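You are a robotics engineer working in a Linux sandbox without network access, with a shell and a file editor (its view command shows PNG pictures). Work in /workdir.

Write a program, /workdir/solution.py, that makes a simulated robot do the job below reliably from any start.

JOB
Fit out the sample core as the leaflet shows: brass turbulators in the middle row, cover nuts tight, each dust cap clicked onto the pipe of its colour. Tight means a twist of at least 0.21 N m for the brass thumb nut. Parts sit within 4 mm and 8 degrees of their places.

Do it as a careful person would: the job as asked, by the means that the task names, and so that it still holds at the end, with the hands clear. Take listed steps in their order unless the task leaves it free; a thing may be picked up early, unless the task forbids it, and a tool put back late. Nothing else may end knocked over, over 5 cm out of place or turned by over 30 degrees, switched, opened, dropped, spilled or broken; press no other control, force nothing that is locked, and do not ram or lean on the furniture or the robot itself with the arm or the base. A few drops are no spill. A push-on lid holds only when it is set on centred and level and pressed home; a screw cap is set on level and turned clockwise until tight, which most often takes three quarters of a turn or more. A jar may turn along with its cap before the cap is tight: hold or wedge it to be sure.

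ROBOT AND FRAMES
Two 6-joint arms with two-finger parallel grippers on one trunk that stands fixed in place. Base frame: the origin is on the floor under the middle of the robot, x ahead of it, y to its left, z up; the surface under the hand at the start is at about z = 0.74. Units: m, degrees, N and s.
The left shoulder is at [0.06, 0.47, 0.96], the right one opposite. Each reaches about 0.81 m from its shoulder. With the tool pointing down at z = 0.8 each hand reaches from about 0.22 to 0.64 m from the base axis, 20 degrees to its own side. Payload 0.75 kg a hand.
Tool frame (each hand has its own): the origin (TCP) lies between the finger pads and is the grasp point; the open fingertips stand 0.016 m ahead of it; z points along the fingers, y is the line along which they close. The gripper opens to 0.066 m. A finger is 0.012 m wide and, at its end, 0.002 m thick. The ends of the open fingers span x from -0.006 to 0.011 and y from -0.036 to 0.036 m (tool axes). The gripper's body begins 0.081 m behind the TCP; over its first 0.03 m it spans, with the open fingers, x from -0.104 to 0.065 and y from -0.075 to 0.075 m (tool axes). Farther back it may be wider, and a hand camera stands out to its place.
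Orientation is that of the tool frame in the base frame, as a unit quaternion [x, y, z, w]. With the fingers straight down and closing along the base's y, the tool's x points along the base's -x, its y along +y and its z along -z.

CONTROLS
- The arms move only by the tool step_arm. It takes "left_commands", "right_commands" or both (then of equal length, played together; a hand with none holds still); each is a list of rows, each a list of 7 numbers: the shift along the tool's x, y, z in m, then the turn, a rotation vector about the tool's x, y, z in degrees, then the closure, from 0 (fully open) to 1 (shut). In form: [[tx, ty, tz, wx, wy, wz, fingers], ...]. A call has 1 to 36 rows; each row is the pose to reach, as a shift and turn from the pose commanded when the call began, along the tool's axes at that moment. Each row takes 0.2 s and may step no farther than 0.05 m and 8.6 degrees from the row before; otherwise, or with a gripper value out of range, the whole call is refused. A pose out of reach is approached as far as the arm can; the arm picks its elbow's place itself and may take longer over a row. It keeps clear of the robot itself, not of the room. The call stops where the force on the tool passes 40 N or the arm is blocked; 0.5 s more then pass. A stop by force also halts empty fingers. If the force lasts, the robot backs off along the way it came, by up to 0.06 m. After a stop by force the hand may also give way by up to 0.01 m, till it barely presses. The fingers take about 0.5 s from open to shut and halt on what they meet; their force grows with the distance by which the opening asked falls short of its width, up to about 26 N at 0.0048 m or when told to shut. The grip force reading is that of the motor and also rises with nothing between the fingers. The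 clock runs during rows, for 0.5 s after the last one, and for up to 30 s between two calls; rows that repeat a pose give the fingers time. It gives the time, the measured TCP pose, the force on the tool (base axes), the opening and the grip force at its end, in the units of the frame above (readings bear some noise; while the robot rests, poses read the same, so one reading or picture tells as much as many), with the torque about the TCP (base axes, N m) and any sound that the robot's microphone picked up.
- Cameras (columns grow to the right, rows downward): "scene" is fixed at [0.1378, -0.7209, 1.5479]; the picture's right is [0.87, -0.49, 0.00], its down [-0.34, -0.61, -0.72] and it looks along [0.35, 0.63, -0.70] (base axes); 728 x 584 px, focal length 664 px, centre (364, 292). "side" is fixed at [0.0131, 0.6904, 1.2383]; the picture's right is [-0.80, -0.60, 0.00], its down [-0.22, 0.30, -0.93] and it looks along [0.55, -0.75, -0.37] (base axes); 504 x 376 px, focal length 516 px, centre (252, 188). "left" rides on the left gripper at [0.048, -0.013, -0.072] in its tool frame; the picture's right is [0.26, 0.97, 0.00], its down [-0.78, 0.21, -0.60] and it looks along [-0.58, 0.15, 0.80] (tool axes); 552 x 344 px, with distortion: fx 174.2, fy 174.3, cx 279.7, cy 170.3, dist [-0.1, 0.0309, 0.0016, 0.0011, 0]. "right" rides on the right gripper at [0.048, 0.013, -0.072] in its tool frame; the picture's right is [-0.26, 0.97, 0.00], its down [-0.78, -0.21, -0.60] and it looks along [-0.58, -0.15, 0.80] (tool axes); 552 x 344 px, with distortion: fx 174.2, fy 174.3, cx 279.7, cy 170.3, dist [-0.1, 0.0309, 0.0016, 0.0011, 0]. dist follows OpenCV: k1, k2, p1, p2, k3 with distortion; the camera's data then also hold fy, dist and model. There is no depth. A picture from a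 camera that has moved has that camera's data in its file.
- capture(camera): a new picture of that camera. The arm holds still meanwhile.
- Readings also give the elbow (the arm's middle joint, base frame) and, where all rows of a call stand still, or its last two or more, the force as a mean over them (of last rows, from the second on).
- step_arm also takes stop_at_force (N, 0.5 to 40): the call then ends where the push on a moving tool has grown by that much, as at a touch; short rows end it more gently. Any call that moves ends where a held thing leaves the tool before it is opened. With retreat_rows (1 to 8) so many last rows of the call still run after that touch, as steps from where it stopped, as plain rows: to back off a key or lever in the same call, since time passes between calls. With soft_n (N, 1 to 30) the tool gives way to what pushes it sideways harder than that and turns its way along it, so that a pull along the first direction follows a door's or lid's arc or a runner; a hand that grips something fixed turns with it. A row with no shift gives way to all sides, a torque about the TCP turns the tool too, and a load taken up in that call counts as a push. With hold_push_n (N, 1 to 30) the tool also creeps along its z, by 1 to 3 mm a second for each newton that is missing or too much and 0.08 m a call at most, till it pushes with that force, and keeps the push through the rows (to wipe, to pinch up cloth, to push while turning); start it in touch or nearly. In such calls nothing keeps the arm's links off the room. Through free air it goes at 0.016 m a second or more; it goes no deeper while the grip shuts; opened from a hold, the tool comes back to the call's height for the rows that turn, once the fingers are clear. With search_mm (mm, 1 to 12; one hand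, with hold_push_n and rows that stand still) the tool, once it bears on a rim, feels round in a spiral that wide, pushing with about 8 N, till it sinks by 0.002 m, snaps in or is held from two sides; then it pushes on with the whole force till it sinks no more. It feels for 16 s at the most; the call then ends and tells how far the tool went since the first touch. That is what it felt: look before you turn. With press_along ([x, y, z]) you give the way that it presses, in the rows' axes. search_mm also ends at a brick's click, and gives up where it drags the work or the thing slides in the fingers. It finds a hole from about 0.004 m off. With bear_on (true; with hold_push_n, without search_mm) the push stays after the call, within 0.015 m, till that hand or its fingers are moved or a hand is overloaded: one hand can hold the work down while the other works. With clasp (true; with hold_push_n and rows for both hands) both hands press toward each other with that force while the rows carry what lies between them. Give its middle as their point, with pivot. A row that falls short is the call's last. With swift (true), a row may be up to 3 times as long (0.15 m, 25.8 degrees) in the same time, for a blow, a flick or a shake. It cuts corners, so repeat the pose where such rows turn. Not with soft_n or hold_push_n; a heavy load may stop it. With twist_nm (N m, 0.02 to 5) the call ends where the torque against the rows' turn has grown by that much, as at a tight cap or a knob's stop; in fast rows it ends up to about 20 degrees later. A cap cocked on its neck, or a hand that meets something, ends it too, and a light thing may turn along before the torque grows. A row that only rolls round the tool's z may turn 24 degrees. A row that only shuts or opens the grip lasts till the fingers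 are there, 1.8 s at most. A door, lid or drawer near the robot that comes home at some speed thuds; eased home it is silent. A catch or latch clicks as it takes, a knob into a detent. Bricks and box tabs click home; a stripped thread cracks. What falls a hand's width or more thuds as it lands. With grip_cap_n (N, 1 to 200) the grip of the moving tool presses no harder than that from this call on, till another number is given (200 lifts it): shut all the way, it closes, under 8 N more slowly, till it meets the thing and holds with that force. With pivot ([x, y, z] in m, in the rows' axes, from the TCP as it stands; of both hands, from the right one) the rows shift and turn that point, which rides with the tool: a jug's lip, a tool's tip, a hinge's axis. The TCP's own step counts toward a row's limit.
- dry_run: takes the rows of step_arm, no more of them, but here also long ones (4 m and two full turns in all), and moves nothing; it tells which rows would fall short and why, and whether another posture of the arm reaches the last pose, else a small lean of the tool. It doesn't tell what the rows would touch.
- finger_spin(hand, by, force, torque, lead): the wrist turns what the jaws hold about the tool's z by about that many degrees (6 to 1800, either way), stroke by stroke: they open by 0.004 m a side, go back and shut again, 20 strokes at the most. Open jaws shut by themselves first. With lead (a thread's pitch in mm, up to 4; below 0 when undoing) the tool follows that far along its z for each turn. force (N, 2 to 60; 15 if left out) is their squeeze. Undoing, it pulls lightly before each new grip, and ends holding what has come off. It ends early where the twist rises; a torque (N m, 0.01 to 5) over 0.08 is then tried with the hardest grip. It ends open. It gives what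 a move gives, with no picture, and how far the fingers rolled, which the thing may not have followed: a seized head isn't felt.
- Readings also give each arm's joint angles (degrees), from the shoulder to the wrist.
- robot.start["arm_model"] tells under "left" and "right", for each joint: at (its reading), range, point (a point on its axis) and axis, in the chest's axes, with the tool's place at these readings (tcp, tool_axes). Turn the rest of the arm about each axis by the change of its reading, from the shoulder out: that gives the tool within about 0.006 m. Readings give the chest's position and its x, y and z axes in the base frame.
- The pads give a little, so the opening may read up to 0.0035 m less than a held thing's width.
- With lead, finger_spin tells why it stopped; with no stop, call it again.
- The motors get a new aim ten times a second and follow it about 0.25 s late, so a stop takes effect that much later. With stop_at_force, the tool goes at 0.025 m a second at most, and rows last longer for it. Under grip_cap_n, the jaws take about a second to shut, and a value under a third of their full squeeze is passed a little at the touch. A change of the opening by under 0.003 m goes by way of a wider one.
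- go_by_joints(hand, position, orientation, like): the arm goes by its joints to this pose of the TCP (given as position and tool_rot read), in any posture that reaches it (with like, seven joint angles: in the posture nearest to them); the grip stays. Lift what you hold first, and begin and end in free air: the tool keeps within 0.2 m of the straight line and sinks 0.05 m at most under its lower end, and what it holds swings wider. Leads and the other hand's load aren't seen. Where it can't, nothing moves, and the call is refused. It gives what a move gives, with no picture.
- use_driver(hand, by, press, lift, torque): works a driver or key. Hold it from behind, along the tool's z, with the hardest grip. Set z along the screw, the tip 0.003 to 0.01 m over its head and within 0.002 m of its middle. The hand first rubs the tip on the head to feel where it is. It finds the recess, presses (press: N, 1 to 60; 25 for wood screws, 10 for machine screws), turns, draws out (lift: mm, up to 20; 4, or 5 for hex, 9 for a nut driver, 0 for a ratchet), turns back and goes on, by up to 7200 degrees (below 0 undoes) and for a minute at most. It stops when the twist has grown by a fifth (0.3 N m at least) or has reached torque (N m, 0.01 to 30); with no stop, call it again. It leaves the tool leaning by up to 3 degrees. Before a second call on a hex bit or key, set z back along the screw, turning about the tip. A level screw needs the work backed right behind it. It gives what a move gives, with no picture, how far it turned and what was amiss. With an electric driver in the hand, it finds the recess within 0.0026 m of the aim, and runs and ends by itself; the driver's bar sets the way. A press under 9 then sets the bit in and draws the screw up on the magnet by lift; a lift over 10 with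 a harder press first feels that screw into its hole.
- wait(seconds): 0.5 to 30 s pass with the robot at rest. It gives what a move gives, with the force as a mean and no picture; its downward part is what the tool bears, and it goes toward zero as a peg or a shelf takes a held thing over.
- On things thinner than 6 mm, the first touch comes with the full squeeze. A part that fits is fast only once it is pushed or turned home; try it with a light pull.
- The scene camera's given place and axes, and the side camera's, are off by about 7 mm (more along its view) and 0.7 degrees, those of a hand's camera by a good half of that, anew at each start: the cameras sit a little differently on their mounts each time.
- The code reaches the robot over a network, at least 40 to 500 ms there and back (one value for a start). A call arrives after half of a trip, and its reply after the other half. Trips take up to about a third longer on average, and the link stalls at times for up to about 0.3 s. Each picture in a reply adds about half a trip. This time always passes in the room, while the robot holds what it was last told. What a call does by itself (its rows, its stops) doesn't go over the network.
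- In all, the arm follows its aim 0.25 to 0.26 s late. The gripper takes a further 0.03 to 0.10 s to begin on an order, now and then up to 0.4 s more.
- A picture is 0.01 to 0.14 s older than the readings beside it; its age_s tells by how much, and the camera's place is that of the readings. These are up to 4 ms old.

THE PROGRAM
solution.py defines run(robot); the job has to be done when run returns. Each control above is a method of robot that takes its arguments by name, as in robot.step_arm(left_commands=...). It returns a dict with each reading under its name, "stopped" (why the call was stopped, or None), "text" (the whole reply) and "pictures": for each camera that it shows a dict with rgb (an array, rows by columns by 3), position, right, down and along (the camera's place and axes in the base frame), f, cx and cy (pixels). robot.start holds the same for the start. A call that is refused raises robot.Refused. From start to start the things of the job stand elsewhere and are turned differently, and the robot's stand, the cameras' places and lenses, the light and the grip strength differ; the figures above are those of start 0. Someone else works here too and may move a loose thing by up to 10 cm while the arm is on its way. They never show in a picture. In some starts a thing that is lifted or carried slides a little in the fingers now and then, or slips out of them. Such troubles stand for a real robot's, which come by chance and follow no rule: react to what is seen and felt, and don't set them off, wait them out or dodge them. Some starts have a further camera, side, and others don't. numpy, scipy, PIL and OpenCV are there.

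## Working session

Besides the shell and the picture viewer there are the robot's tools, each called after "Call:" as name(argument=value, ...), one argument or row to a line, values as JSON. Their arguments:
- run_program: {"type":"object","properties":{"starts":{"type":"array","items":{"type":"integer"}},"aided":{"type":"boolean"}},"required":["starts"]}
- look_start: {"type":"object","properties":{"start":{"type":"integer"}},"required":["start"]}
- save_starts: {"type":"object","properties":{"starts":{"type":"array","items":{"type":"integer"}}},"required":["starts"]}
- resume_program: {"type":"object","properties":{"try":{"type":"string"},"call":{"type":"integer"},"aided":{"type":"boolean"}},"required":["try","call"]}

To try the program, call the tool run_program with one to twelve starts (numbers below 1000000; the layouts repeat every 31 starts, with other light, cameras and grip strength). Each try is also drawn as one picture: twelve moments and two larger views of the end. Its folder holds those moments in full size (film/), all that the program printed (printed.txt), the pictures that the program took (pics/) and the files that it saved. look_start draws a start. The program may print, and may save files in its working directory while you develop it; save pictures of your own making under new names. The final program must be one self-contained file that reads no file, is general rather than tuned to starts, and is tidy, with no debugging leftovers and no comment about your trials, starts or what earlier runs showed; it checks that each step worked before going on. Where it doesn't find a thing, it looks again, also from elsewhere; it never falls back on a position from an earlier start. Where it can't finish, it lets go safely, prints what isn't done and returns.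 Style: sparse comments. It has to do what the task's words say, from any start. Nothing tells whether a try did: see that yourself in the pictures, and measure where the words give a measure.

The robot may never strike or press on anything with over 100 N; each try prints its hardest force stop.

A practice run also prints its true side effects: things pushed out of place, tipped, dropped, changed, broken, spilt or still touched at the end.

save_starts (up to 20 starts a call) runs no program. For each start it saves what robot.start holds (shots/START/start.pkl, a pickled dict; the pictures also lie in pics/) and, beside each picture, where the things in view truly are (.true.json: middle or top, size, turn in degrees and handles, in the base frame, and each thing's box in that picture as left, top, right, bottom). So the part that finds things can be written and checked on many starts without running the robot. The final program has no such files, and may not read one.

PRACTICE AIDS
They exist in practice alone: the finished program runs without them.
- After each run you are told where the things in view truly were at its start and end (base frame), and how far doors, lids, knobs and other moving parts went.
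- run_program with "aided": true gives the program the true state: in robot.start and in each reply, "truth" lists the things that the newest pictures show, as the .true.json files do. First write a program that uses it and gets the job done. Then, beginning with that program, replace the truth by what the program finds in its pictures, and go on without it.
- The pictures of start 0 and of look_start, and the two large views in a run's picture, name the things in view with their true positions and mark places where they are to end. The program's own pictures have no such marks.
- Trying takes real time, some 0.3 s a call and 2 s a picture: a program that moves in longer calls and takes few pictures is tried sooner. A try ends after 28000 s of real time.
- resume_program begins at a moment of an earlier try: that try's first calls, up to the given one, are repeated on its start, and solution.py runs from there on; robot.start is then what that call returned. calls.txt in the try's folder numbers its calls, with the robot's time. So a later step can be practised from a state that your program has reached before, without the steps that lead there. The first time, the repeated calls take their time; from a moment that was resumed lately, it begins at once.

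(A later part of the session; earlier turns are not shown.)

Call:
run_program(
  starts=[128,125,132,134,139,145,154,142,126,130,136,148],
)

```text
start 128: the program ran to its end; ended at 2027 s after 898 calls; force stops 0; side effects: none; picture: runs/054_start128/film.png
truly, at the start (base frame, m): steel turbulator middle [0.46, 0.24, 0.786], turned -81.0 degrees; steel turbulator middle [0.485, 0.163, 0.786], turned -72.0 degrees; steel turbulator middle [0.504, 0.254, 0.786], turned -63.0 degrees; steel turbulator middle [0.516, 0.215, 0.786], turned -81.0 degrees; steel turbulator middle [0.56, 0.229, 0.786], turned -72.0 degrees; steel turbulator middle [0.572, 0.191, 0.786], turned -63.0 degrees; steel turbulator middle [0.592, 0.282, 0.786], turned -81.0 degrees; steel turbulator middle [0.604, 0.243, 0.786], turned -72.0 degrees; brass turbulator middle [0.472, 0.202, 0.786], turned -63.0 degrees; brass turbulator middle [0.528, 0.177, 0.786], turned -81.0 degrees; brass turbulator middle [0.548, 0.268, 0.786], turned -72.0 degrees; header gasket middle [0.58, -0.245, 0.757], turned -90.0 degrees; header cover middle [0.73, -0.251, 0.765], turned 88.0 degrees; brass thumb nut middle [0.517, 0.02, 0.747], turned -64.0 degrees; brass thumb nut middle [0.346, -0.127, 0.747], turned -67.0 degrees; red dust cap middle [0.516, -0.051, 0.748], turned -87.0 degrees
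truly, at the end (base frame, m): steel turbulator middle [0.667, 0.089, 0.788], turned -52.0 degrees; steel turbulator middle [0.602, 0.01, 0.788], turned -90.0 degrees; steel turbulator middle [0.668, 0.05, 0.788], turned -32.0 degrees; steel turbulator middle [0.603, -0.026, 0.788], turned -90.0 degrees; steel turbulator middle [0.602, 0.048, 0.788], turned -88.0 degrees; steel turbulator middle [0.601, 0.086, 0.788], turned -92.0 degrees; steel turbulator middle [0.668, -0.028, 0.788], turned 51.0 degrees; steel turbulator middle [0.667, 0.012, 0.788], turned -56.0 degrees; brass turbulator middle [0.636, -0.007, 0.788], turned -90.0 degrees; brass turbulator middle [0.634, 0.067, 0.788], turned -88.0 degrees; brass turbulator middle [0.635, 0.028, 0.788], turned -89.0 degrees; header gasket middle [0.635, 0.03, 0.813], turned -90.0 degrees; header cover middle [0.635, 0.031, 0.839], turned 90.0 degrees; brass thumb nut middle [0.635, 0.115, 0.847], turned -59.0 degrees; brass thumb nut middle [0.635, -0.055, 0.847], turned -61.0 degrees; red dust cap middle [0.635, 0.165, 0.811], turned -110.0 degrees
Not done: turning a steel tab along its row, turning a steel tab along its row, turning a steel tab along its row, turning a steel tab along its row

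start 125: the program ran to its end; ended at 1712 s after 849 calls; force stops 0; side effects: none; picture: runs/054_start125/film.png
truly, at the start (base frame, m): steel turbulator middle [0.524, 0.37, 0.786], turned -126.0 degrees; steel turbulator middle [0.487, 0.299, 0.786], turned -117.0 degrees; steel turbulator middle [0.565, 0.349, 0.786], turned -108.0 degrees; steel turbulator middle [0.547, 0.314, 0.786], turned -126.0 degrees; steel turbulator middle [0.588, 0.293, 0.786], turned -117.0 degrees; steel turbulator middle [0.569, 0.257, 0.786], turned -108.0 degrees; steel turbulator middle [0.647, 0.308, 0.786], turned -126.0 degrees; steel turbulator middle [0.628, 0.272, 0.786], turned -117.0 degrees; brass turbulator middle [0.506, 0.335, 0.786], turned -108.0 degrees; brass turbulator middle [0.528, 0.278, 0.786], turned -126.0 degrees; brass turbulator middle [0.606, 0.328, 0.786], turned -117.0 degrees; header gasket middle [0.491, -0.238, 0.757], turned -97.0 degrees; header cover middle [0.691, -0.302, 0.765], turned -101.0 degrees; brass thumb nut middle [0.435, 0.08, 0.747], turned -119.0 degrees; brass thumb nut middle [0.474, 0.024, 0.747], turned -140.0 degrees; red dust cap middle [0.388, -0.009, 0.748], turned -151.0 degrees
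truly, at the end (base frame, m): steel turbulator middle [0.618, 0.086, 0.788], turned 89.0 degrees; steel turbulator middle [0.619, -0.027, 0.788], turned 90.0 degrees; steel turbulator middle [0.553, 0.011, 0.788], turned 90.0 degrees; steel turbulator middle [0.552, -0.028, 0.788], turned 91.0 degrees; steel turbulator middle [0.617, 0.048, 0.788], turned 89.0 degrees; steel turbulator middle [0.619, 0.011, 0.788], turned 88.0 degrees; steel turbulator middle [0.552, 0.088, 0.788], turned 90.0 degrees; steel turbulator middle [0.553, 0.049, 0.788], turned 91.0 degrees; brass turbulator middle [0.585, 0.029, 0.788], turned 91.0 degrees; brass turbulator middle [0.583, 0.067, 0.788], turned 91.0 degrees; brass turbulator middle [0.584, -0.009, 0.788], turned 90.0 degrees; header gasket middle [0.585, 0.031, 0.813], turned -90.0 degrees; header cover middle [0.584, 0.031, 0.839], turned -90.0 degrees; brass thumb nut middle [0.585, -0.055, 0.847], turned -79.0 degrees; brass thumb nut middle [0.585, 0.115, 0.847], turned -115.0 degrees; red dust cap middle [0.585, 0.165, 0.811], turned -114.0 degrees
Trying again: the red cap is not as it was seen
The core is fitted out.

start 132: the program ran to its end; ended at 2254 s after 924 calls; force stops 0; side effects: none; picture: runs/054_start132/film.png
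truly, at the start (base frame, m): steel turbulator middle [0.476, 0.223, 0.786], turned -104.0 degrees; steel turbulator middle [0.468, 0.143, 0.786], turned -95.0 degrees; steel turbulator middle [0.522, 0.219, 0.786], turned -86.0 degrees; steel turbulator middle [0.518, 0.179, 0.786], turned -104.0 degrees; steel turbulator middle [0.564, 0.174, 0.786], turned -95.0 degrees; steel turbulator middle [0.56, 0.135, 0.786], turned -86.0 degrees; steel turbulator middle [0.613, 0.21, 0.786], turned -104.0 degrees; steel turbulator middle [0.609, 0.17, 0.786], turned -95.0 degrees; brass turbulator middle [0.472, 0.183, 0.786], turned -86.0 degrees; brass turbulator middle [0.514, 0.139, 0.786], turned -104.0 degrees; brass turbulator middle [0.567, 0.214, 0.786], turned -95.0 degrees; header gasket middle [0.496, -0.367, 0.757], turned -91.0 degrees; header cover middle [0.75, -0.349, 0.765], turned -98.0 degrees; brass thumb nut middle [0.416, -0.112, 0.747], turned -35.0 degrees; brass thumb nut middle [0.563, -0.231, 0.747], turned -108.0 degrees; red dust cap middle [0.468, -0.079, 0.748], turned -103.0 degrees
truly, at the end (base frame, m): steel turbulator middle [0.554, -0.05, 0.788], turned -90.0 degrees; brass turbulator middle [0.585, -0.108, 0.788], turned 90.0 degrees; header gasket middle [0.585, -0.069, 0.813], turned -90.0 degrees; header cover middle [0.584, -0.069, 0.839], turned -90.0 degrees; brass thumb nut middle [0.585, -0.155, 0.847], turned 18.0 degrees; brass thumb nut middle [0.585, 0.015, 0.847], turned -138.0 degrees; red dust cap middle [0.585, 0.065, 0.811], turned -84.0 degrees; blue dust cap middle [0.585, -0.205, 0.811], turned -109.0 degrees; gasket rest middle [0.496, -0.367, 0.748], turned -91.0 degrees; turbulator stand middle [0.541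, 0.177, 0.775], turned -96.0 degrees
The core is fitted out.

start 134: the program ran to its end; ended at 1647 s after 837 calls; force stops 0; side effects: none; picture: runs/054_start134/film.png
truly, at the start (base frame, m): steel turbulator middle [0.453, 0.351, 0.786], turned -107.0 degrees; steel turbulator middle [0.442, 0.272, 0.786], turned -98.0 degrees; steel turbulator middle [0.499, 0.345, 0.786], turned -89.0 degrees; steel turbulator middle [0.493, 0.305, 0.786], turned -107.0 degrees; steel turbulator middle [0.539, 0.298, 0.786], turned -98.0 degrees; steel turbulator middle [0.533, 0.259, 0.786], turned -89.0 degrees; steel turbulator middle [0.59, 0.331, 0.786], turned -107.0 degrees; steel turbulator middle [0.584, 0.292, 0.786], turned -98.0 degrees; brass turbulator middle [0.448, 0.312, 0.786], turned -89.0 degrees; brass turbulator middle [0.487, 0.265, 0.786], turned -107.0 degrees; brass turbulator middle [0.544, 0.338, 0.786], turned -98.0 degrees; header gasket middle [0.507, -0.254, 0.757], turned -101.0 degrees; header cover middle [0.725, -0.248, 0.765], turned -100.0 degrees; brass thumb nut middle [0.49, -0.033, 0.747], turned -91.0 degrees; brass thumb nut middle [0.416, -0.062, 0.747], turned -88.0 degrees; red dust cap middle [0.496, 0.11, 0.748], turned -17.0 degrees
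truly, at the end (base frame, m): steel turbulator middle [0.616, -0.028, 0.788], turned -89.0 degrees; steel turbulator middle [0.616, 0.088, 0.788], turned -92.0 degrees; steel turbulator middle [0.617, 0.01, 0.788], turned -91.0 degrees; steel turbulator middle [0.616, 0.048, 0.788], turned -88.0 degrees; steel turbulator middle [0.551, -0.028, 0.788], turned -88.0 degrees; steel turbulator middle [0.552, 0.01, 0.788], turned -90.0 degrees; steel turbulator middle [0.551, 0.086, 0.788], turned -90.0 degrees; steel turbulator middle [0.552, 0.049, 0.788], turned -90.0 degrees; brass turbulator middle [0.585, 0.029, 0.788], turned -90.0 degrees; brass turbulator middle [0.584, -0.009, 0.788], turned -90.0 degrees; brass turbulator middle [0.584, 0.067, 0.788], turned -89.0 degrees; header gasket middle [0.585, 0.031, 0.813], turned -90.0 degrees; header cover middle [0.586, 0.031, 0.839], turned -90.0 degrees; brass thumb nut middle [0.585, 0.115, 0.847], turned -52.0 degrees; brass thumb nut middle [0.585, -0.055, 0.847], turned -46.0 degrees; red dust cap middle [0.585, 0.165, 0.811], turned -27.0 degrees
The core is fitted out.

start 139: the program ran to its end; ended at 1886 s after 844 calls; force stops 0; side effects: none; picture: runs/054_start139/film.png
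truly, at the start (base frame, m): steel turbulator middle [0.513, 0.305, 0.786], turned -116.0 degrees; steel turbulator middle [0.489, 0.229, 0.786], turned -107.0 degrees; steel turbulator middle [0.557, 0.291, 0.786], turned -98.0 degrees; steel turbulator middle [0.545, 0.253, 0.786], turned -116.0 degrees; steel turbulator middle [0.589, 0.239, 0.786], turned -107.0 degrees; steel turbulator middle [0.577, 0.201, 0.786], turned -98.0 degrees; steel turbulator middle [0.645, 0.264, 0.786], turned -116.0 degrees; steel turbulator middle [0.633, 0.226, 0.786], turned -107.0 degrees; brass turbulator middle [0.501, 0.267, 0.786], turned -98.0 degrees; brass turbulator middle [0.533, 0.215, 0.786], turned -116.0 degrees; brass turbulator middle [0.601, 0.277, 0.786], turned -107.0 degrees; header gasket middle [0.522, -0.324, 0.757], turned -82.0 degrees; header cover middle [0.683, -0.334, 0.765], turned -89.0 degrees; brass thumb nut middle [0.544, -0.171, 0.747], turned -117.0 degrees; brass thumb nut middle [0.374, -0.009, 0.747], turned -1.0 degrees; red dust cap middle [0.465, -0.077, 0.748], turned -75.0 degrees
truly, at the end (base frame, m): header gasket middle [0.585, -0.02, 0.813], turned -90.0 degrees; header cover middle [0.585, -0.02, 0.839], turned -90.0 degrees; brass thumb nut middle [0.585, 0.065, 0.847], turned -119.0 degrees; brass thumb nut middle [0.585, -0.105, 0.847], turned 42.0 degrees; red dust cap middle [0.585, 0.115, 0.811], turned -66.0 degrees; blue dust cap middle [0.585, -0.155, 0.811], turned -123.0 degrees; gasket rest middle [0.522, -0.324, 0.748], turned -82.0 degrees; turbulator stand middle [0.567, 0.246, 0.775], turned -108.0 degrees
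The core is fitted out.

start 145: the program ran to its end; ended at 1697 s after 820 calls; force stops 0; side effects: none; picture: runs/054_start145/film.png
truly, at the start (base frame, m): steel turbulator middle [0.404, 0.216, 0.786], turned -66.0 degrees; steel turbulator middle [0.448, 0.15, 0.786], turned -57.0 degrees; steel turbulator middle [0.443, 0.242, 0.786], turned -48.0 degrees; steel turbulator middle [0.465, 0.208, 0.786], turned -66.0 degrees; steel turbulator middle [0.503, 0.233, 0.786], turned -57.0 degrees; steel turbulator middle [0.525, 0.2, 0.786], turned -48.0 degrees; steel turbulator middle [0.52, 0.292, 0.786], turned -66.0 degrees; steel turbulator middle [0.541, 0.259, 0.786], turned -57.0 degrees; brass turbulator middle [0.426, 0.183, 0.786], turned -48.0 degrees; brass turbulator middle [0.486, 0.175, 0.786], turned -66.0 degrees; brass turbulator middle [0.481, 0.267, 0.786], turned -57.0 degrees; header gasket middle [0.528, -0.34, 0.757], turned -79.0 degrees; header cover middle [0.723, -0.29, 0.765], turned -67.0 degrees; brass thumb nut middle [0.485, -0.054, 0.747], turned -79.0 degrees; brass thumb nut middle [0.48, -0.108, 0.747], turned 1.0 degrees; red dust cap middle [0.481, 0.003, 0.748], turned -116.0 degrees
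truly, at the end (base frame, m): steel turbulator middle [0.616, -0.038, 0.788], turned -89.0 degrees; steel turbulator middle [0.552, -0.04, 0.788], turned -88.0 degrees; steel turbulator middle [0.617, -0.076, 0.788], turned 91.0 degrees; steel turbulator middle [0.617, 0.036, 0.788], turned -91.0 degrees; steel turbulator middle [0.552, -0.076, 0.788], turned -90.0 degrees; steel turbulator middle [0.552, 0.036, 0.788], turned -90.0 degrees; steel turbulator middle [0.617, -0.002, 0.788], turned -89.0 degrees; steel turbulator middle [0.551, -0.002, 0.788], turned -90.0 degrees; brass turbulator middle [0.584, -0.057, 0.788], turned -91.0 degrees; brass turbulator middle [0.585, -0.021, 0.788], turned -88.0 degrees; brass turbulator middle [0.584, 0.017, 0.788], turned -88.0 degrees; header gasket middle [0.585, -0.02, 0.813], turned -90.0 degrees; header cover middle [0.585, -0.019, 0.839], turned -90.0 degrees; brass thumb nut middle [0.585, 0.065, 0.847], turned -48.0 degrees; brass thumb nut middle [0.585, -0.105, 0.847], turned 47.0 degrees; red dust cap middle [0.585, 0.115, 0.811], turned -111.0 degrees
The core is fitted out.

start 154: the program ran to its end; ended at 2090 s after 947 calls; force stops 0; side effects: none; picture: runs/054_start154/film.png
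truly, at the start (base frame, m): steel turbulator middle [0.406, 0.191, 0.786], turned -85.0 degrees; steel turbulator middle [0.426, 0.113, 0.786], turned -76.0 degrees; steel turbulator middle [0.45, 0.202, 0.786], turned -67.0 degrees; steel turbulator middle [0.46, 0.163, 0.786], turned -85.0 degrees; steel turbulator middle [0.505, 0.175, 0.786], turned -76.0 degrees; steel turbulator middle [0.515, 0.136, 0.786], turned -67.0 degrees; steel turbulator middle [0.539, 0.225, 0.786], turned -85.0 degrees; steel turbulator middle [0.549, 0.186, 0.786], turned -76.0 degrees; brass turbulator middle [0.416, 0.152, 0.786], turned -67.0 degrees; brass turbulator middle [0.47, 0.125, 0.786], turned -85.0 degrees; brass turbulator middle [0.495, 0.214, 0.786], turned -76.0 degrees; header gasket middle [0.542, -0.379, 0.757], turned -97.0 degrees; header cover middle [0.701, -0.37, 0.765], turned -85.0 degrees; brass thumb nut middle [0.474, -0.106, 0.747], turned -110.0 degrees; brass thumb nut middle [0.489, -0.24, 0.747], turned -76.0 degrees; red dust cap middle [0.464, -0.043, 0.748], turned -101.0 degrees
truly, at the end (base frame, m): steel turbulator middle [0.617, -0.051, 0.788], turned -89.0 degrees; steel turbulator middle [0.553, -0.051, 0.788], turned -90.0 degrees; steel turbulator middle [0.618, -0.012, 0.788], turned -91.0 degrees; steel turbulator middle [0.553, -0.126, 0.788], turned 90.0 degrees; steel turbulator middle [0.552, -0.014, 0.788], turned -90.0 degrees; steel turbulator middle [0.617, -0.088, 0.788], turned 88.0 degrees; brass turbulator middle [0.584, -0.108, 0.788], turned 89.0 degrees; brass turbulator middle [0.585, -0.031, 0.788], turned -91.0 degrees; brass turbulator middle [0.585, -0.07, 0.788], turned -91.0 degrees; header gasket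 middle [0.585, -0.071, 0.813], turned -90.0 degrees; header cover middle [0.584, -0.069, 0.839], turned -90.0 degrees; brass thumb nut middle [0.585, -0.155, 0.847], turned -55.0 degrees; brass thumb nut middle [0.585, 0.015, 0.847], turned -9.0 degrees; red dust cap middle [0.585, 0.065, 0.811], turned -83.0 degrees; blue dust cap middle [0.585, -0.205, 0.811], turned -128.0 degrees; gasket rest middle [0.542, -0.379, 0.748], turned -97.0 degrees
The core is fitted out.

start 142: the program ran to its end; ended at 1927 s after 828 calls; force stops 0; side effects: none; picture: runs/054_start142/film.png
truly, at the start (base frame, m): steel turbulator middle [0.479, 0.34, 0.786], turned -102.0 degrees; steel turbulator middle [0.476, 0.26, 0.786], turned -93.0 degrees; steel turbulator middle [0.525, 0.338, 0.786], turned -84.0 degrees; steel turbulator middle [0.524, 0.298, 0.786], turned -102.0 degrees; steel turbulator middle [0.57, 0.296, 0.786], turned -93.0 degrees; steel turbulator middle [0.568, 0.256, 0.786], turned -84.0 degrees; steel turbulator middle [0.617, 0.334, 0.786], turned -102.0 degrees; steel turbulator middle [0.615, 0.294, 0.786], turned -93.0 degrees; brass turbulator middle [0.478, 0.3, 0.786], turned -84.0 degrees; brass turbulator middle [0.522, 0.258, 0.786], turned -102.0 degrees; brass turbulator middle [0.571, 0.336, 0.786], turned -93.0 degrees; header gasket middle [0.366, -0.214, 0.757], turned -82.0 degrees; header cover middle [0.679, -0.277, 0.765], turned -123.0 degrees; brass thumb nut middle [0.381, 0.126, 0.747], turned -3.0 degrees; brass thumb nut middle [0.521, -0.131, 0.747], turned 173.0 degrees; red dust cap middle [0.429, 0.048, 0.748], turned -67.0 degrees
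truly, at the end (base frame, m): steel turbulator middle [0.566, -0.028, 0.788], turned -90.0 degrees; steel turbulator middle [0.566, 0.048, 0.788], turned -90.0 degrees; steel turbulator middle [0.566, 0.01, 0.788], turned -91.0 degrees; steel turbulator middle [0.566, 0.086, 0.788], turned -90.0 degrees; steel turbulator middle [0.504, 0.012, 0.788], turned -89.0 degrees; steel turbulator middle [0.503, -0.028, 0.788], turned -89.0 degrees; steel turbulator middle [0.503, 0.086, 0.788], turned -89.0 degrees; steel turbulator middle [0.504, 0.05, 0.788], turned -90.0 degrees; brass turbulator middle [0.534, 0.029, 0.788], turned -90.0 degrees; brass turbulator middle [0.534, -0.009, 0.788], turned -89.0 degrees; brass turbulator middle [0.536, 0.068, 0.788], turned -89.0 degrees; header gasket middle [0.535, 0.031, 0.813], turned -90.0 degrees; header cover middle [0.534, 0.03, 0.839], turned -90.0 degrees; brass thumb nut middle [0.535, 0.115, 0.847], turned 51.0 degrees; brass thumb nut middle [0.535, -0.055, 0.847], turned -172.0 degrees; red dust cap middle [0.535, 0.165, 0.811], turned -77.0 degrees
The core is fitted out.

start 126: the program ran to its end; ended at 2020 s after 964 calls; force stops 0; side effects: none; picture: runs/054_start126/film.png
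truly, at the start (base frame, m): steel turbulator middle [0.369, 0.243, 0.786], turned -122.0 degrees; steel turbulator middle [0.338, 0.169, 0.786], turned -113.0 degrees; steel turbulator middle [0.411, 0.226, 0.786], turned -104.0 degrees; steel turbulator middle [0.396, 0.189, 0.786], turned -122.0 degrees; steel turbulator middle [0.438, 0.171, 0.786], turned -113.0 degrees; steel turbulator middle [0.423, 0.134, 0.786], turned -104.0 degrees; steel turbulator middle [0.496, 0.19, 0.786], turned -122.0 degrees; steel turbulator middle [0.481, 0.153, 0.786], turned -113.0 degrees; brass turbulator middle [0.353, 0.206, 0.786], turned -104.0 degrees; brass turbulator middle [0.38, 0.152, 0.786], turned -122.0 degrees; brass turbulator middle [0.454, 0.208, 0.786], turned -113.0 degrees; header gasket middle [0.44, -0.384, 0.757], turned -103.0 degrees; header cover middle [0.645, -0.34, 0.765], turned -80.0 degrees; brass thumb nut middle [0.37, -0.039, 0.747], turned -110.0 degrees; brass thumb nut middle [0.407, -0.144, 0.747], turned -46.0 degrees; red dust cap middle [0.396, 0.021, 0.748], turned -54.0 degrees
truly, at the end (base frame, m): steel turbulator middle [0.501, -0.014, 0.788], turned -90.0 degrees; steel turbulator middle [0.502, -0.09, 0.788], turned -89.0 degrees; steel turbulator middle [0.568, -0.128, 0.788], turned 87.0 degrees; steel turbulator middle [0.565, -0.051, 0.788], turned -90.0 degrees; steel turbulator middle [0.502, -0.127, 0.788], turned -90.0 degrees; steel turbulator middle [0.501, -0.051, 0.788], turned -91.0 degrees; steel turbulator middle [0.565, -0.089, 0.788], turned -90.0 degrees; steel turbulator middle [0.566, -0.013, 0.788], turned -92.0 degrees; brass turbulator middle [0.534, -0.033, 0.788], turned -91.0 degrees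; brass turbulator middle [0.535, -0.07, 0.788], turned -90.0 degrees; brass turbulator middle [0.534, -0.107, 0.788], turned -90.0 degrees; header gasket middle [0.535, -0.07, 0.813], turned -90.0 degrees; header cover middle [0.535, -0.07, 0.839], turned -91.0 degrees; brass thumb nut middle [0.535, 0.015, 0.847], turned -7.0 degrees; brass thumb nut middle [0.535, -0.155, 0.847], turned -11.0 degrees; red dust cap middle [0.535, 0.065, 0.811], turned -42.0 degrees
Trying again: a part slipped from the right hand
Trying again: a part slipped from the left hand
Trying again: the thumb nut is not as it was seen
Trying again: the thumb nut is not as it was seen
Trying again: the thumb nut is not as it was seen
Trying again: a part slipped from the right hand
Trying again: the thumb nut is not as it was seen
The core is fitted out.

start 130: the program ran to its end; ended at 1758 s after 802 calls; force stops 0; side effects: none; picture: runs/054_start130/film.png
truly, at the start (base frame, m): steel turbulator middle [0.447, 0.228, 0.786], turned -71.0 degrees; steel turbulator middle [0.485, 0.158, 0.786], turned -62.0 degrees; steel turbulator middle [0.488, 0.25, 0.786], turned -53.0 degrees; steel turbulator middle [0.506, 0.215, 0.786], turned -71.0 degrees; steel turbulator middle [0.547, 0.237, 0.786], turned -62.0 degrees; steel turbulator middle [0.566, 0.201, 0.786], turned -53.0 degrees; steel turbulator middle [0.569, 0.294, 0.786], turned -71.0 degrees; steel turbulator middle [0.587, 0.258, 0.786], turned -62.0 degrees; brass turbulator middle [0.466, 0.193, 0.786], turned -53.0 degrees; brass turbulator middle [0.525, 0.18, 0.786], turned -71.0 degrees; brass turbulator middle [0.528, 0.272, 0.786], turned -62.0 degrees; header gasket middle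 [0.48, -0.363, 0.757], turned -92.0 degrees; header cover middle [0.632, -0.323, 0.765], turned -89.0 degrees; brass thumb nut middle [0.261, -0.18, 0.747], turned -85.0 degrees; brass thumb nut middle [0.387, -0.047, 0.747], turned -104.0 degrees; red dust cap middle [0.337, -0.161, 0.748], turned 36.0 degrees
truly, at the end (base frame, m): steel turbulator middle [0.568, -0.128, 0.788], turned 89.0 degrees; steel turbulator middle [0.567, -0.05, 0.788], turned -94.0 degrees; steel turbulator middle [0.566, -0.011, 0.788], turned -92.0 degrees; steel turbulator middle [0.502, -0.052, 0.788], turned -88.0 degrees; steel turbulator middle [0.501, -0.014, 0.788], turned -89.0 degrees; steel turbulator middle [0.568, -0.088, 0.788], turned -91.0 degrees; steel turbulator middle [0.503, -0.127, 0.788], turned -90.0 degrees; brass turbulator middle [0.535, -0.069, 0.788], turned -90.0 degrees; brass turbulator middle [0.536, -0.031, 0.788], turned -90.0 degrees; brass turbulator middle [0.536, -0.107, 0.788], turned -90.0 degrees; header gasket middle [0.535, -0.07, 0.813], turned -90.0 degrees; header cover middle [0.535, -0.071, 0.839], turned -90.0 degrees; brass thumb nut middle [0.535, 0.015, 0.847], turned 0.0 degrees; brass thumb nut middle [0.535, -0.155, 0.847], turned -78.0 degrees; red dust cap middle [0.535, 0.065, 0.811], turned 77.0 degrees; blue dust cap middle [0.535, -0.205, 0.811], turned -132.0 degrees
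The core is fitted out.

start 136: the program ran to its end; ended at 1543 s after 774 calls; force stops 0; side effects: none; picture: runs/054_start136/film.png
truly, at the start (base frame, m): steel turbulator middle [0.377, 0.329, 0.786], turned -98.0 degrees; steel turbulator middle [0.378, 0.249, 0.786], turned -89.0 degrees; steel turbulator middle [0.423, 0.33, 0.786], turned -80.0 degrees; steel turbulator middle [0.424, 0.29, 0.786], turned -98.0 degrees; steel turbulator middle [0.47, 0.291, 0.786], turned -89.0 degrees; steel turbulator middle [0.47, 0.251, 0.786], turned -80.0 degrees; steel turbulator middle [0.515, 0.331, 0.786], turned -98.0 degrees; steel turbulator middle [0.516, 0.291, 0.786], turned -89.0 degrees; brass turbulator middle [0.378, 0.289, 0.786], turned -80.0 degrees; brass turbulator middle [0.424, 0.25, 0.786], turned -98.0 degrees; brass turbulator middle [0.469, 0.33, 0.786], turned -89.0 degrees; header gasket middle [0.376, -0.205, 0.757], turned -87.0 degrees; header cover middle [0.667, -0.256, 0.765], turned -95.0 degrees; brass thumb nut middle [0.413, -0.048, 0.747], turned -116.0 degrees; brass thumb nut middle [0.368, 0.108, 0.747], turned -106.0 degrees; red dust cap middle [0.369, 0.045, 0.748], turned 0.0 degrees
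truly, at the end (base frame, m): steel turbulator middle [0.502, 0.05, 0.788], turned -90.0 degrees; steel turbulator middle [0.566, 0.086, 0.788], turned -89.0 degrees; brass turbulator middle [0.534, 0.03, 0.788], turned -90.0 degrees; header gasket middle [0.535, 0.03, 0.813], turned -90.0 degrees; header cover middle [0.535, 0.031, 0.839], turned -90.0 degrees; brass thumb nut middle [0.535, 0.115, 0.847], turned -66.0 degrees; brass thumb nut middle [0.535, -0.055, 0.847], turned -88.0 degrees; red dust cap middle [0.535, 0.165, 0.811], turned 1.0 degrees; blue dust cap middle [0.535, -0.105, 0.811], turned -92.0 degrees; turbulator stand middle [0.443, 0.295, 0.775], turned -90.0 degrees; gasket rest middle [0.376, -0.205, 0.748], turned -87.0 degrees; sample core leaflet middle [0.742, 0.222, 0.873], turned -87.0 degrees
The core is fitted out.

start 148: the program ran to its end; ended at 2088 s after 868 calls; force stops 0; side effects: none; picture: runs/054_start148/film.png
truly, at the start (base frame, m): steel turbulator middle [0.464, 0.226, 0.786], turned -130.0 degrees; steel turbulator middle [0.423, 0.157, 0.786], turned -121.0 degrees; steel turbulator middle [0.504, 0.202, 0.786], turned -112.0 degrees; steel turbulator middle [0.483, 0.168, 0.786], turned -130.0 degrees; steel turbulator middle [0.523, 0.144, 0.786], turned -121.0 degrees; steel turbulator middle [0.502, 0.11, 0.786], turned -112.0 degrees; steel turbulator middle [0.583, 0.154, 0.786], turned -130.0 degrees; steel turbulator middle [0.562, 0.12, 0.786], turned -121.0 degrees; brass turbulator middle [0.444, 0.191, 0.786], turned -112.0 degrees; brass turbulator middle [0.462, 0.133, 0.786], turned -130.0 degrees; brass turbulator middle [0.543, 0.178, 0.786], turned -121.0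 degrees; header gasket middle [0.535, -0.446, 0.757], turned -55.0 degrees; header cover middle [0.73, -0.38, 0.765], turned -84.0 degrees; brass thumb nut middle [0.535, -0.277, 0.747], turned -108.0 degrees; brass thumb nut middle [0.433, -0.215, 0.747], turned -66.0 degrees; red dust cap middle [0.336, -0.211, 0.748], turned -152.0 degrees
truly, at the end (base frame, m): header gasket middle [0.535, -0.12, 0.813], turned -90.0 degrees; header cover middle [0.535, -0.119, 0.839], turned -90.0 degrees; brass thumb nut middle [0.535, -0.035, 0.847], turned -106.0 degrees; brass thumb nut middle [0.535, -0.205, 0.847], turned -34.0 degrees; red dust cap middle [0.535, 0.015, 0.811], turned -110.0 degrees; blue dust cap middle [0.535, -0.255, 0.811], turned -73.0 degrees; gasket rest middle [0.535, -0.446, 0.748], turned -55.0 degrees; turbulator stand middle [0.503, 0.156, 0.775], turned -121.0 degrees
The core is fitted out.
```

```bash
cd /workdir && ls runs | tail -14 && for s in 128 125 132 134 139 145 154 142 126 130 136 148; do echo "== $s: pinches $(grep -c PINCH runs/054_start$s/log.txt | awk '{print $1/2}')  last offs: $(grep SQUARE runs/054_start$s/log.txt | awk '{a[$3]=$5} END{for(i=0;i<11;i++)printf "%s ",a[i]}')"; grep -E "TROUBLE|Traceback|Error" runs/054_start$s/log.txt | cut -c1-140; done
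```

```text
053_start11
053_start8
054_start125
054_start126
054_start128
054_start130
054_start132
054_start134
054_start136
054_start139
054_start142
054_start145
054_start148
054_start154
== 128: pinches 7  last offs: -40.5 32.0 60.0 38.3 2.8 -0.9 -0.2 1.9 -1.0 1.8 -3.9 
== 125: pinches 11  last offs: -2.2 -3.8 -2.0 -2.7 -3.6 -1.6 0.6 -0.8 -3.5 0.4 -0.0 
[771] TROUBLE Slipped('the red cap is not as it was seen')
== 132: pinches 12  last offs: 1.7 2.0 -0.9 1.4 1.2 1.5 2.5 1.2 0.8 0.8 -0.4 
== 134: pinches 13  last offs: 2.4 -1.7 3.3 -2.7 -3.6 -3.0 -0.9 2.4 0.7 0.6 0.3 
== 139: pinches 11  last offs: 3.9 1.3 -2.2 -2.7 -0.5 2.7 -1.6 0.7 0.3 2.2 -2.3 
== 145: pinches 12  last offs: 2.9 3.0 -1.3 -1.2 0.2 -0.3 0.6 -0.2 1.6 -0.0 1.4 
== 154: pinches 12  last offs: 1.8 -0.8 1.9 3.4 0.7 1.0 3.9 0.1 0.2 1.3 -2.0 
== 142: pinches 12  last offs: -2.0 0.5 1.2 3.4 -3.0 -1.4 1.9 2.3 0.1 -0.6 0.9 
== 126: pinches 10  last offs: -0.9 2.2 2.5 -3.0 1.8 1.7 -3.2 0.6 2.7 -1.9 -1.8 
[472] TROUBLE Slipped('a part slipped from the right hand')
[609] TROUBLE Slipped('a part slipped from the left hand')
[619] TROUBLE Slipped('the thumb nut is not as it was seen')
[624] TROUBLE Slipped('the thumb nut is not as it was seen')
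[675] TROUBLE Slipped('the thumb nut is not as it was seen')
[711] TROUBLE Slipped('a part slipped from the right hand')
[743] TROUBLE Slipped('the thumb nut is not as it was seen')
== 130: pinches 11  last offs: 0.2 0.7 -1.9 -2.1 2.0 1.8 1.5 0.1 0.3 1.8 2.4 
== 136: pinches 11  last offs: -1.9 -2.2 0.6 3.5 -3.7 0.3 -0.5 0.2 -1.4 -1.2 -0.3 
== 148: pinches 10  last offs: 1.6 1.5 1.7 0.4 1.9 1.4 1.2 0.7 0.1 0.6 -2.1 
```

```bash
cd /workdir && cat t97.py; cat src/a_geo.py; grep -n "SQUARE\|PINCH\|MOVE" runs/054_start128/log.txt | cut -c1-170 | head -40
```

```text
from mock import *
for s in map(int,sys.argv[1:]):
    B=mock(s);T=Turbulators(B);out=[];B.busy=B.left;t0=time.time()
    for n,tube in enumerate(T.tubes):
        P=T.plan_pinch(tube,.009+.024*np.sin((50 if n==6 else 36)*DEG));tube.metal='steel';tube.yaw=T.along
        out.append('   NONE    ' if not P else '%s%2.0f/%2.0f(%2.0f,%d)'%(P[0].side[0],P[1]/DEG,np.degrees(np.arcsin(abs(P[2][1,2]))),P[0].strain(P[2]),P[0].crowding(P[2],.003,T.blocks(tube.p,tube))))
    print('%2d'%s,'%.0fs'%(time.time()-t0),' '.join(out),flush=True)
"""Fits out the sample core: turbulators, gasket, cover, thumb nuts and dust caps.

The joints are soft and the readings are off, so every grasp and every seating is steered by
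the hand's camera: edge models of the parts are fitted to its pictures.
"""
import contextlib
import copy
import functools
import itertools

import cv2
import numpy as np
from scipy.spatial import ConvexHull, KDTree
from scipy.spatial.transform import Rotation

MM = 1e-3
DEG = np.pi / 180
TURN = 2 * np.pi
X, Y, Z = np.eye(3)


class Trouble(Exception):
    """A step did not work out."""


class Slipped(Trouble):
    """A part has left the fingers, or was not where they closed."""


# ---------------------------------------------------------------- frames

def rot(w):
    return cv2.Rodrigues(np.asarray(w, float))[0]


def rotvec(R):
    return Rotation.from_matrix(R).as_rotvec()


def squared_up(M):
    u, _, v = np.linalg.svd(np.asarray(M, float))
    return u @ v


def frame(p=(0, 0, 0), R=np.eye(3)):
    T = np.eye(4)
    T[:3, :3], T[:3, 3] = R, p
    return T


def flat(p, yaw=0.0):
    return frame(p, rot(Z * yaw))


def inv(T):
    return frame(-T[:3, :3].T @ T[:3, 3], T[:3, :3].T)


def put(T, P):
    return np.asarray(P, float) @ T[:3, :3].T + T[:3, 3]


def twist(x):
    return frame(x[:3], rot(x[3:]))


def untwist(T):
    return np.r_[T[:3, 3], rotvec(T[:3, :3])]


def shifted(T, d):
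    return frame(T[:3, 3] + d, T[:3, :3])


def yaw_of(T):
    return np.arctan2(T[1, 0], T[0, 0])


def levelled(T):
    return flat(T[:3, 3], yaw_of(T))


def tilt_of(T):
    return np.arccos(np.clip(T[2, 2], -1, 1))


def wrap(a, period=2 * np.pi):
    return (a + period / 2) % period - period / 2


def unit(v):
    return v / np.maximum(np.linalg.norm(v, axis=-1, keepdims=True), 1e-12)


def norm(v):
    return float(np.linalg.norm(v))


def heading(a):
    return np.array([np.cos(a), np.sin(a), 0.0])


def leaning(azimuth, lean):
    """Tool axes: fingers down, leaning toward the azimuth, closing level, camera underneath."""
    return rot(Z * azimuth) @ rot(-Y * lean) @ np.diag([-1.0, 1, -1])


def sigmas(shift, turn):
    return np.r_[np.ones(3) * shift, np.ones(3) * turn]


25:[48] MOVE left 11 4 steel [ 66.   -69.94 -25.09] skew 3
42:[64] MOVE right 16 0 steel [63.   13.54 50.87] skew 39
62:[83] SQUARE 0 off -40.5 clear 0.70 true []
63:[83] MOVE left 10 1 steel [ 66.   -73.01 -52.45] skew -1
83:[102] SQUARE 1 off 32.0 clear 0.92 true []
84:[102] MOVE left 5 2 steel [ 66.   -71.39 -55.11] skew 1
105:[122] SQUARE 2 off 60.0 clear 0.90 true []
106:[122] MOVE left 2 3 steel [ 57.   -70.32 -52.63] skew 2
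126:[141] SQUARE 3 off 38.3 clear 0.82 true []
132:[143] MOVE left 1 4 brass [ 60.   -73.42 -55.09] skew -1
151:[161] SQUARE 4 off 30.2 clear 0.95 true []
158:[167] PINCH right cant 35 lean 39 miss [-0.1  -0.16 -1.92] turn 0.2 op 20.8 asked 21.1 grip 0.0
160:[168] PINCH right cant 35 lean 39 miss [ 0.36  0.77 -0.45] turn -0.6 op 7.3 asked 2.9 grip 7.8
164:[171] SQUARE 4 off 2.8 clear 0.92 true []
165:[171] MOVE left 8 5 brass [ 57.   -72.95 -52.78] skew -0
185:[190] SQUARE 5 off 36.5 clear 0.89 true []
193:[197] PINCH left cant 30 lean 42 miss [ 0.03  0.54 -1.17] turn -0.3 op 23.0 asked 23.3 grip 0.0
195:[198] PINCH left cant 30 lean 42 miss [-0.39  0.04 -1.16] turn 0.3 op 5.6 asked 2.5 grip 20.8
199:[201] SQUARE 5 off -0.9 clear 0.94 true []
200:[201] MOVE left 3 6 brass [ 48.   -72.34 -45.33] skew 0
220:[220] SQUARE 6 off 43.9 clear 0.92 true []
227:[226] PINCH left cant 25 lean 36 miss [-0.06  0.11 -0.42] turn 0.3 op 26.3 asked 25.6 grip 0.7
229:[227] PINCH left cant 25 lean 36 miss [-0.47  0.02 -1.26] turn 0.3 op 5.2 asked 2.0 grip 14.2
233:[230] SQUARE 6 off -0.2 clear 0.95 true []
238:[232] MOVE left 4 7 steel [ 66.   -74.53 -62.81] skew -2
258:[251] SQUARE 7 off 26.8 clear 0.85 true []
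266:[258] PINCH right cant 22 lean 45 miss [0.11 0.34 1.21] turn 0.2 op 19.3 asked 19.8 grip 0.1
268:[259] PINCH right cant 22 lean 45 miss [-0.27  0.43  0.75] turn -0.3 op 4.0 asked 1.8 grip 11.9
272:[262] SQUARE 7 off 1.9 clear 0.82 true []
273:[262] MOVE left 0 8 steel [ 54.   -71.16 -60.56] skew 1
296:[284] SQUARE 8 off 28.8 clear 0.83 true []
305:[292] PINCH left cant 25 lean 48 miss [ 0.57 -0.58 -1.  ] turn 0.2 op 21.1 asked 20.6 grip 0.0
307:[293] PINCH left cant 25 lean 48 miss [-0.07 -1.58 -1.63] turn 0.3 op 5.2 asked 2.0 grip 14.0
311:[296] SQUARE 8 off -1.0 clear 0.84 true []
312:[296] MOVE left 7 9 steel [ 51.   -66.08 -63.15] skew 6
331:[314] SQUARE 9 off 25.9 clear 0.92 true []
340:[322] PINCH left cant 18 lean 48 miss [-0.   -0.55  0.08] turn 0.2 op 19.8 asked 19.5 grip 0.1
342:[323] PINCH left cant 18 lean 48 miss [-3.29 -3.34  1.6 ] turn -0.1 op 2.5 asked 1.3 grip 6.8
346:[326] SQUARE 9 off 1.8 clear 0.86 true []
347:[326] MOVE left 6 10 steel [ 45.   -68.91 -60.57] skew 4
```

```bash
cd /workdir && cat mock.py x27.py; sed -n 1,75p src/c_parts.py; grep -n "def hand_cloud" -A32 src/*.py | cut -c1-170
```

```text
from dev import *
CORES=pickle.load(open('/workdir/cores.pkl','rb'))
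def mock(s):
    st=start(s);B=Bench.__new__(Bench);arms=[]
    for side in('left','right'):
        a=Arm.__new__(Arm);a.side=side;a.sign=1 if side=='left' else -1
        a.chain=Chain(st['arm_model'][side],np.round(st['chest position'],2));a.offset=np.zeros(6);a.weight=0
        c=hand_cloud(OPEN,a.sign)[0];a.hull=c[ConvexHull(c).vertices];a.load=np.zeros((0,3));arms.append(a)
    B.left,B.right=B.arms=arms;B.survey=Survey(arms);x,y,w=CORES[s];B.survey.core=flat([x,y,SHEET],w*DEG)
    B.lying=[];B.wanted=[THUMB_NUT,THUMB_NUT,RED_CAP,BLUE_CAP];B.standing=[];B.busy=None;B.covered=False
    tr=truth(s);tb=[t for t in tr if 'turb' in t['name']];P=np.array([t['centre'][:2] for t in tb])
    best=(9,)
    for yaw in np.arange(-50,51,.5)*DEG:
        S=put(flat(0,yaw),SLOTS)[:,:2]
        for k in range(12):
            o=P[0]-S[k];d=np.linalg.norm(P[:,None]-(S+o),axis=2);e=d.min(1).mean()
            if e<best[0]:best=(e,yaw,o,d.argmin(1))
    B.rack=flat([*best[2],SHEET],best[1]);B.metals=[None]*12
    for t,k in zip(tb,best[3]):B.metals[k]=t['name'].split()[0]
    B.tr=tr
    return B
if __name__=='__main__':
    for s in range(31):
        B=mock(s);print(s,B.core[:2,3],B.rack[:2,3],'%.0f'%(yaw_of(B.rack)/DEG),''.join((m or '.')[0] for m in B.metals))
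def body(robot):
    B=Bench(robot)
    for a in B.arms[::-1]: B.calibrate(a)
    T=Turbulators(B);T.fit()
    for sw in (0,25):
        v=B.regard(B.left,B.core[:3,3],0.2,sw*DEG,20*DEG)
    PR('END','core %.1f'%(yaw_of(B.core)/DEG),[[(round(wrap(t[1]*DEG-T.along,np.pi)/DEG),t[2]) for t in TY(robot,h.p)] for h in T.tubes],'t',B.left.reply['time_s'])
run=_wrap(body)


# ---------------------------------------------------------------- the parts' shapes

TABLE = 0.74
SHEET = TABLE + 0.072
HALF_SHEET = (0.062, 0.100)
BACK_ROW = [np.array([0.032, 0.038 * k, 0]) for k in (-1.5, -0.5, 0.5, 1.5)]
MIDDLE_ROW = [np.array([0.0, 0.038 * k, 0]) for k in (-1, 0, 1)]
FRONT_ROW = [hole * (-1, 1, 1) for hole in BACK_ROW]
TUBES = BACK_ROW + MIDDLE_ROW + FRONT_ROW
TUBE_RADIUS = 10.4 * MM


def core_model(eye):
    e = Edges()
    for n, hole in enumerate(TUBES):
        e.circle(hole, TUBE_RADIUS, LIGHT, -0.6, 20, tag=n)
    e.slab(eye, HALF_SHEET, -3 * MM, 0, WARM, 0.2, tag=-1)
    return e


SLOTS = [np.array([0.046 * i, 0.040 * j, 0]) for i in (-1.5, -0.5, 0.5, 1.5) for j in (-1, 0, 1)]
HALF_RACK = (0.092, 0.070)
HALF_TAB, TAB, BLADE = 14 * MM, 14 * MM, 66 * MM
STUDS = [0.085 * Y, -0.085 * Y]
STUD = 36 * MM
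PIPES = [np.array([0, 0.135, 0.003]), np.array([0, -0.135, 0.003])]
PIPE_RADIUS, BAND = 8 * MM, 25 * MM


def rack_model(eye):
    e = Edges()
    for n, slot in enumerate(SLOTS):
        e.circle(slot, 10.5 * MM, LIGHT, -0.4, 16, tag=n)
    for out, along, d, w in ((X, Y, *HALF_RACK), (-X, Y, *HALF_RACK), (Y, X, *HALF_RACK[::-1]), (-Y, X, *HALF_RACK[::-1])):
        if eye @ out < d:
            e.line(d * out - (w - 4 * MM) * along, d * out + (w - 4 * MM) * along, out, WARM, 0.25, tag=-1)
    return e


def blade_model(eye):
    """A turbulator's blade, half a turn of twist below the tab's foot."""
    e = Edges()
    u = np.linspace(0.22, 0.95, 36)
    turn = 185 * DEG * u * u * (3 - 2 * u)
    for side in (-1, 1):
        out = side * np.column_stack([np.cos(turn), np.sin(turn), 0 * u])
        P = out * np.interp(u, (0.82, 1), (9.1 * MM, 4 * MM))[:, None] + (1.5 * MM - BLADE * u[:, None]) * Z
        tangent, sight = unit(np.gradient(P, axis=0)), unit(P - eye)
        e.add(P, tangent, unit(np.cross(tangent, sight)), ANY, 0.25)
    return e


def tab_model(eye):
    e = Edges()
    across = unit(np.cross(X, TAB * Z - eye))
    for side in (-1, 1):
        top = TAB * Z + side * 0.9 * MM * across
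        e.line(top - 13 * MM * X, top + 13 * MM * X, side * across, ANY, 0.25, 1.5 * MM)
        end = side * HALF_TAB * X
        e.line(end + MM * Z, end + (TAB - MM) * Z, unit(np.cross(Z, end - eye)), ANY, 0.25, 1.5 * MM)
    return e


GASKET, HALF_WINDOW, STAND = 2 * MM, (0.050, 0.0737), 16 * MM
COVER, HALF_COVER = 25 * MM, (0.060, 0.100)
COVER_TOP = SHEET + GASKET + COVER
NOZZLE, NOZZLE_RADIUS = 24 * MM, 22 * MM
NUT, KNURL, NUT_RADIUS = 15 * MM, 10.5 * MM, 13.8 * MM
CAP, CAP_RADIUS = 17 * MM, 11.2 * MM


def gasket_model(eye):
    e = Edges()
src/c_parts.py:243:def hand_cloud(opening, sign):
src/c_parts.py-244-    """Points on the hand's surface in the tool's frame, each with the room it is to be given."""
src/c_parts.py-245-    def rim(z, x0, x1, y0, y1):
src/c_parts.py-246-        return [(x, y, z) for x in (x0, (x0 + x1) / 2, x1) for y in np.linspace(y0, y1, 2 + int((y1 - y0) / 9))]
src/c_parts.py-247-
src/c_parts.py-248-    zs = np.r_[15.4:-20:-3.0, -22:-80:-6.0]
src/c_parts.py-249-    knots = (-80, -53, -43, -20, 12, 15.4)
src/c_parts.py-250-    sections = zip(zs, *(np.interp(zs, knots, v) for v in ((-25, -26, -23, -15, -3, -2), (22, 24, 23, 17, 8.6, 6),
src/c_parts.py-251-                                                           (0, 0, 0, 0, 0, 0), (33, 33, 32, 20, 4.5, 3))))
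src/c_parts.py-252-    finger = [point for section in sections for point in rim(*section)]
src/c_parts.py-253-    rest = (rim(-81, -24, 24, -75, 75) + rim(-105, -24, 24, -75, 75)
src/c_parts.py-254-            + rim(-81, -104, -60, -25, 25) + rim(-111, -104, -60, -25, 25)
src/c_parts.py-255-            + rim(-130, -40, 40, -40, 40) + rim(-165, -40, 40, -40, 40)
src/c_parts.py-256-            + [(x, y - 14 * sign, z) for depth, reach in ((-70, 58), (-82, 66), (-94, 62))
src/c_parts.py-257-               for x, y, z in rim(depth, 32, reach, -13, 13)])
src/c_parts.py-258-    P = np.vstack([finger_points(opening, side, finger) for side in (-1, 1)] + [np.array(rest) * MM])
src/c_parts.py-259-    return P, np.interp(P[:, 2], (-0.07, 0.012), (11 * MM, 3.5 * MM))
src/c_parts.py-260-
src/c_parts.py-261-
src/c_parts.py-262-def block(T, half, top, radius=0.0):
src/c_parts.py-263-    """An obstacle that stands on the table: a box with rounded sides, up to a height above its frame."""
src/c_parts.py-264-    return [T[0, 3], T[1, 3], yaw_of(T), half[0], half[1], radius, T[2, 3] + top]
src/c_parts.py-265-
src/c_parts.py-266-
src/c_parts.py-267-def corners(obstacle):
src/c_parts.py-268-    x, y, yaw, hx, hy, radius, top = obstacle
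src/c_parts.py-269-    return put(flat([x, y, 0], yaw), np.vstack([ring(radius, 8) + (i * hx, j * hy, z)
src/c_parts.py-270-                                                for i in (-1, 1) for j in (-1, 1) for z in (TABLE, top)]))
src/c_parts.py-271-
src/c_parts.py-272-
src/c_parts.py-273-def gaps(P, blocks, table=True):
src/c_parts.py-274-    """How far each point is from the nearest obstacle, or from the table."""
src/c_parts.py-275-    x, y, yaw, hx, hy, radius, top = np.array(blocks).T
```

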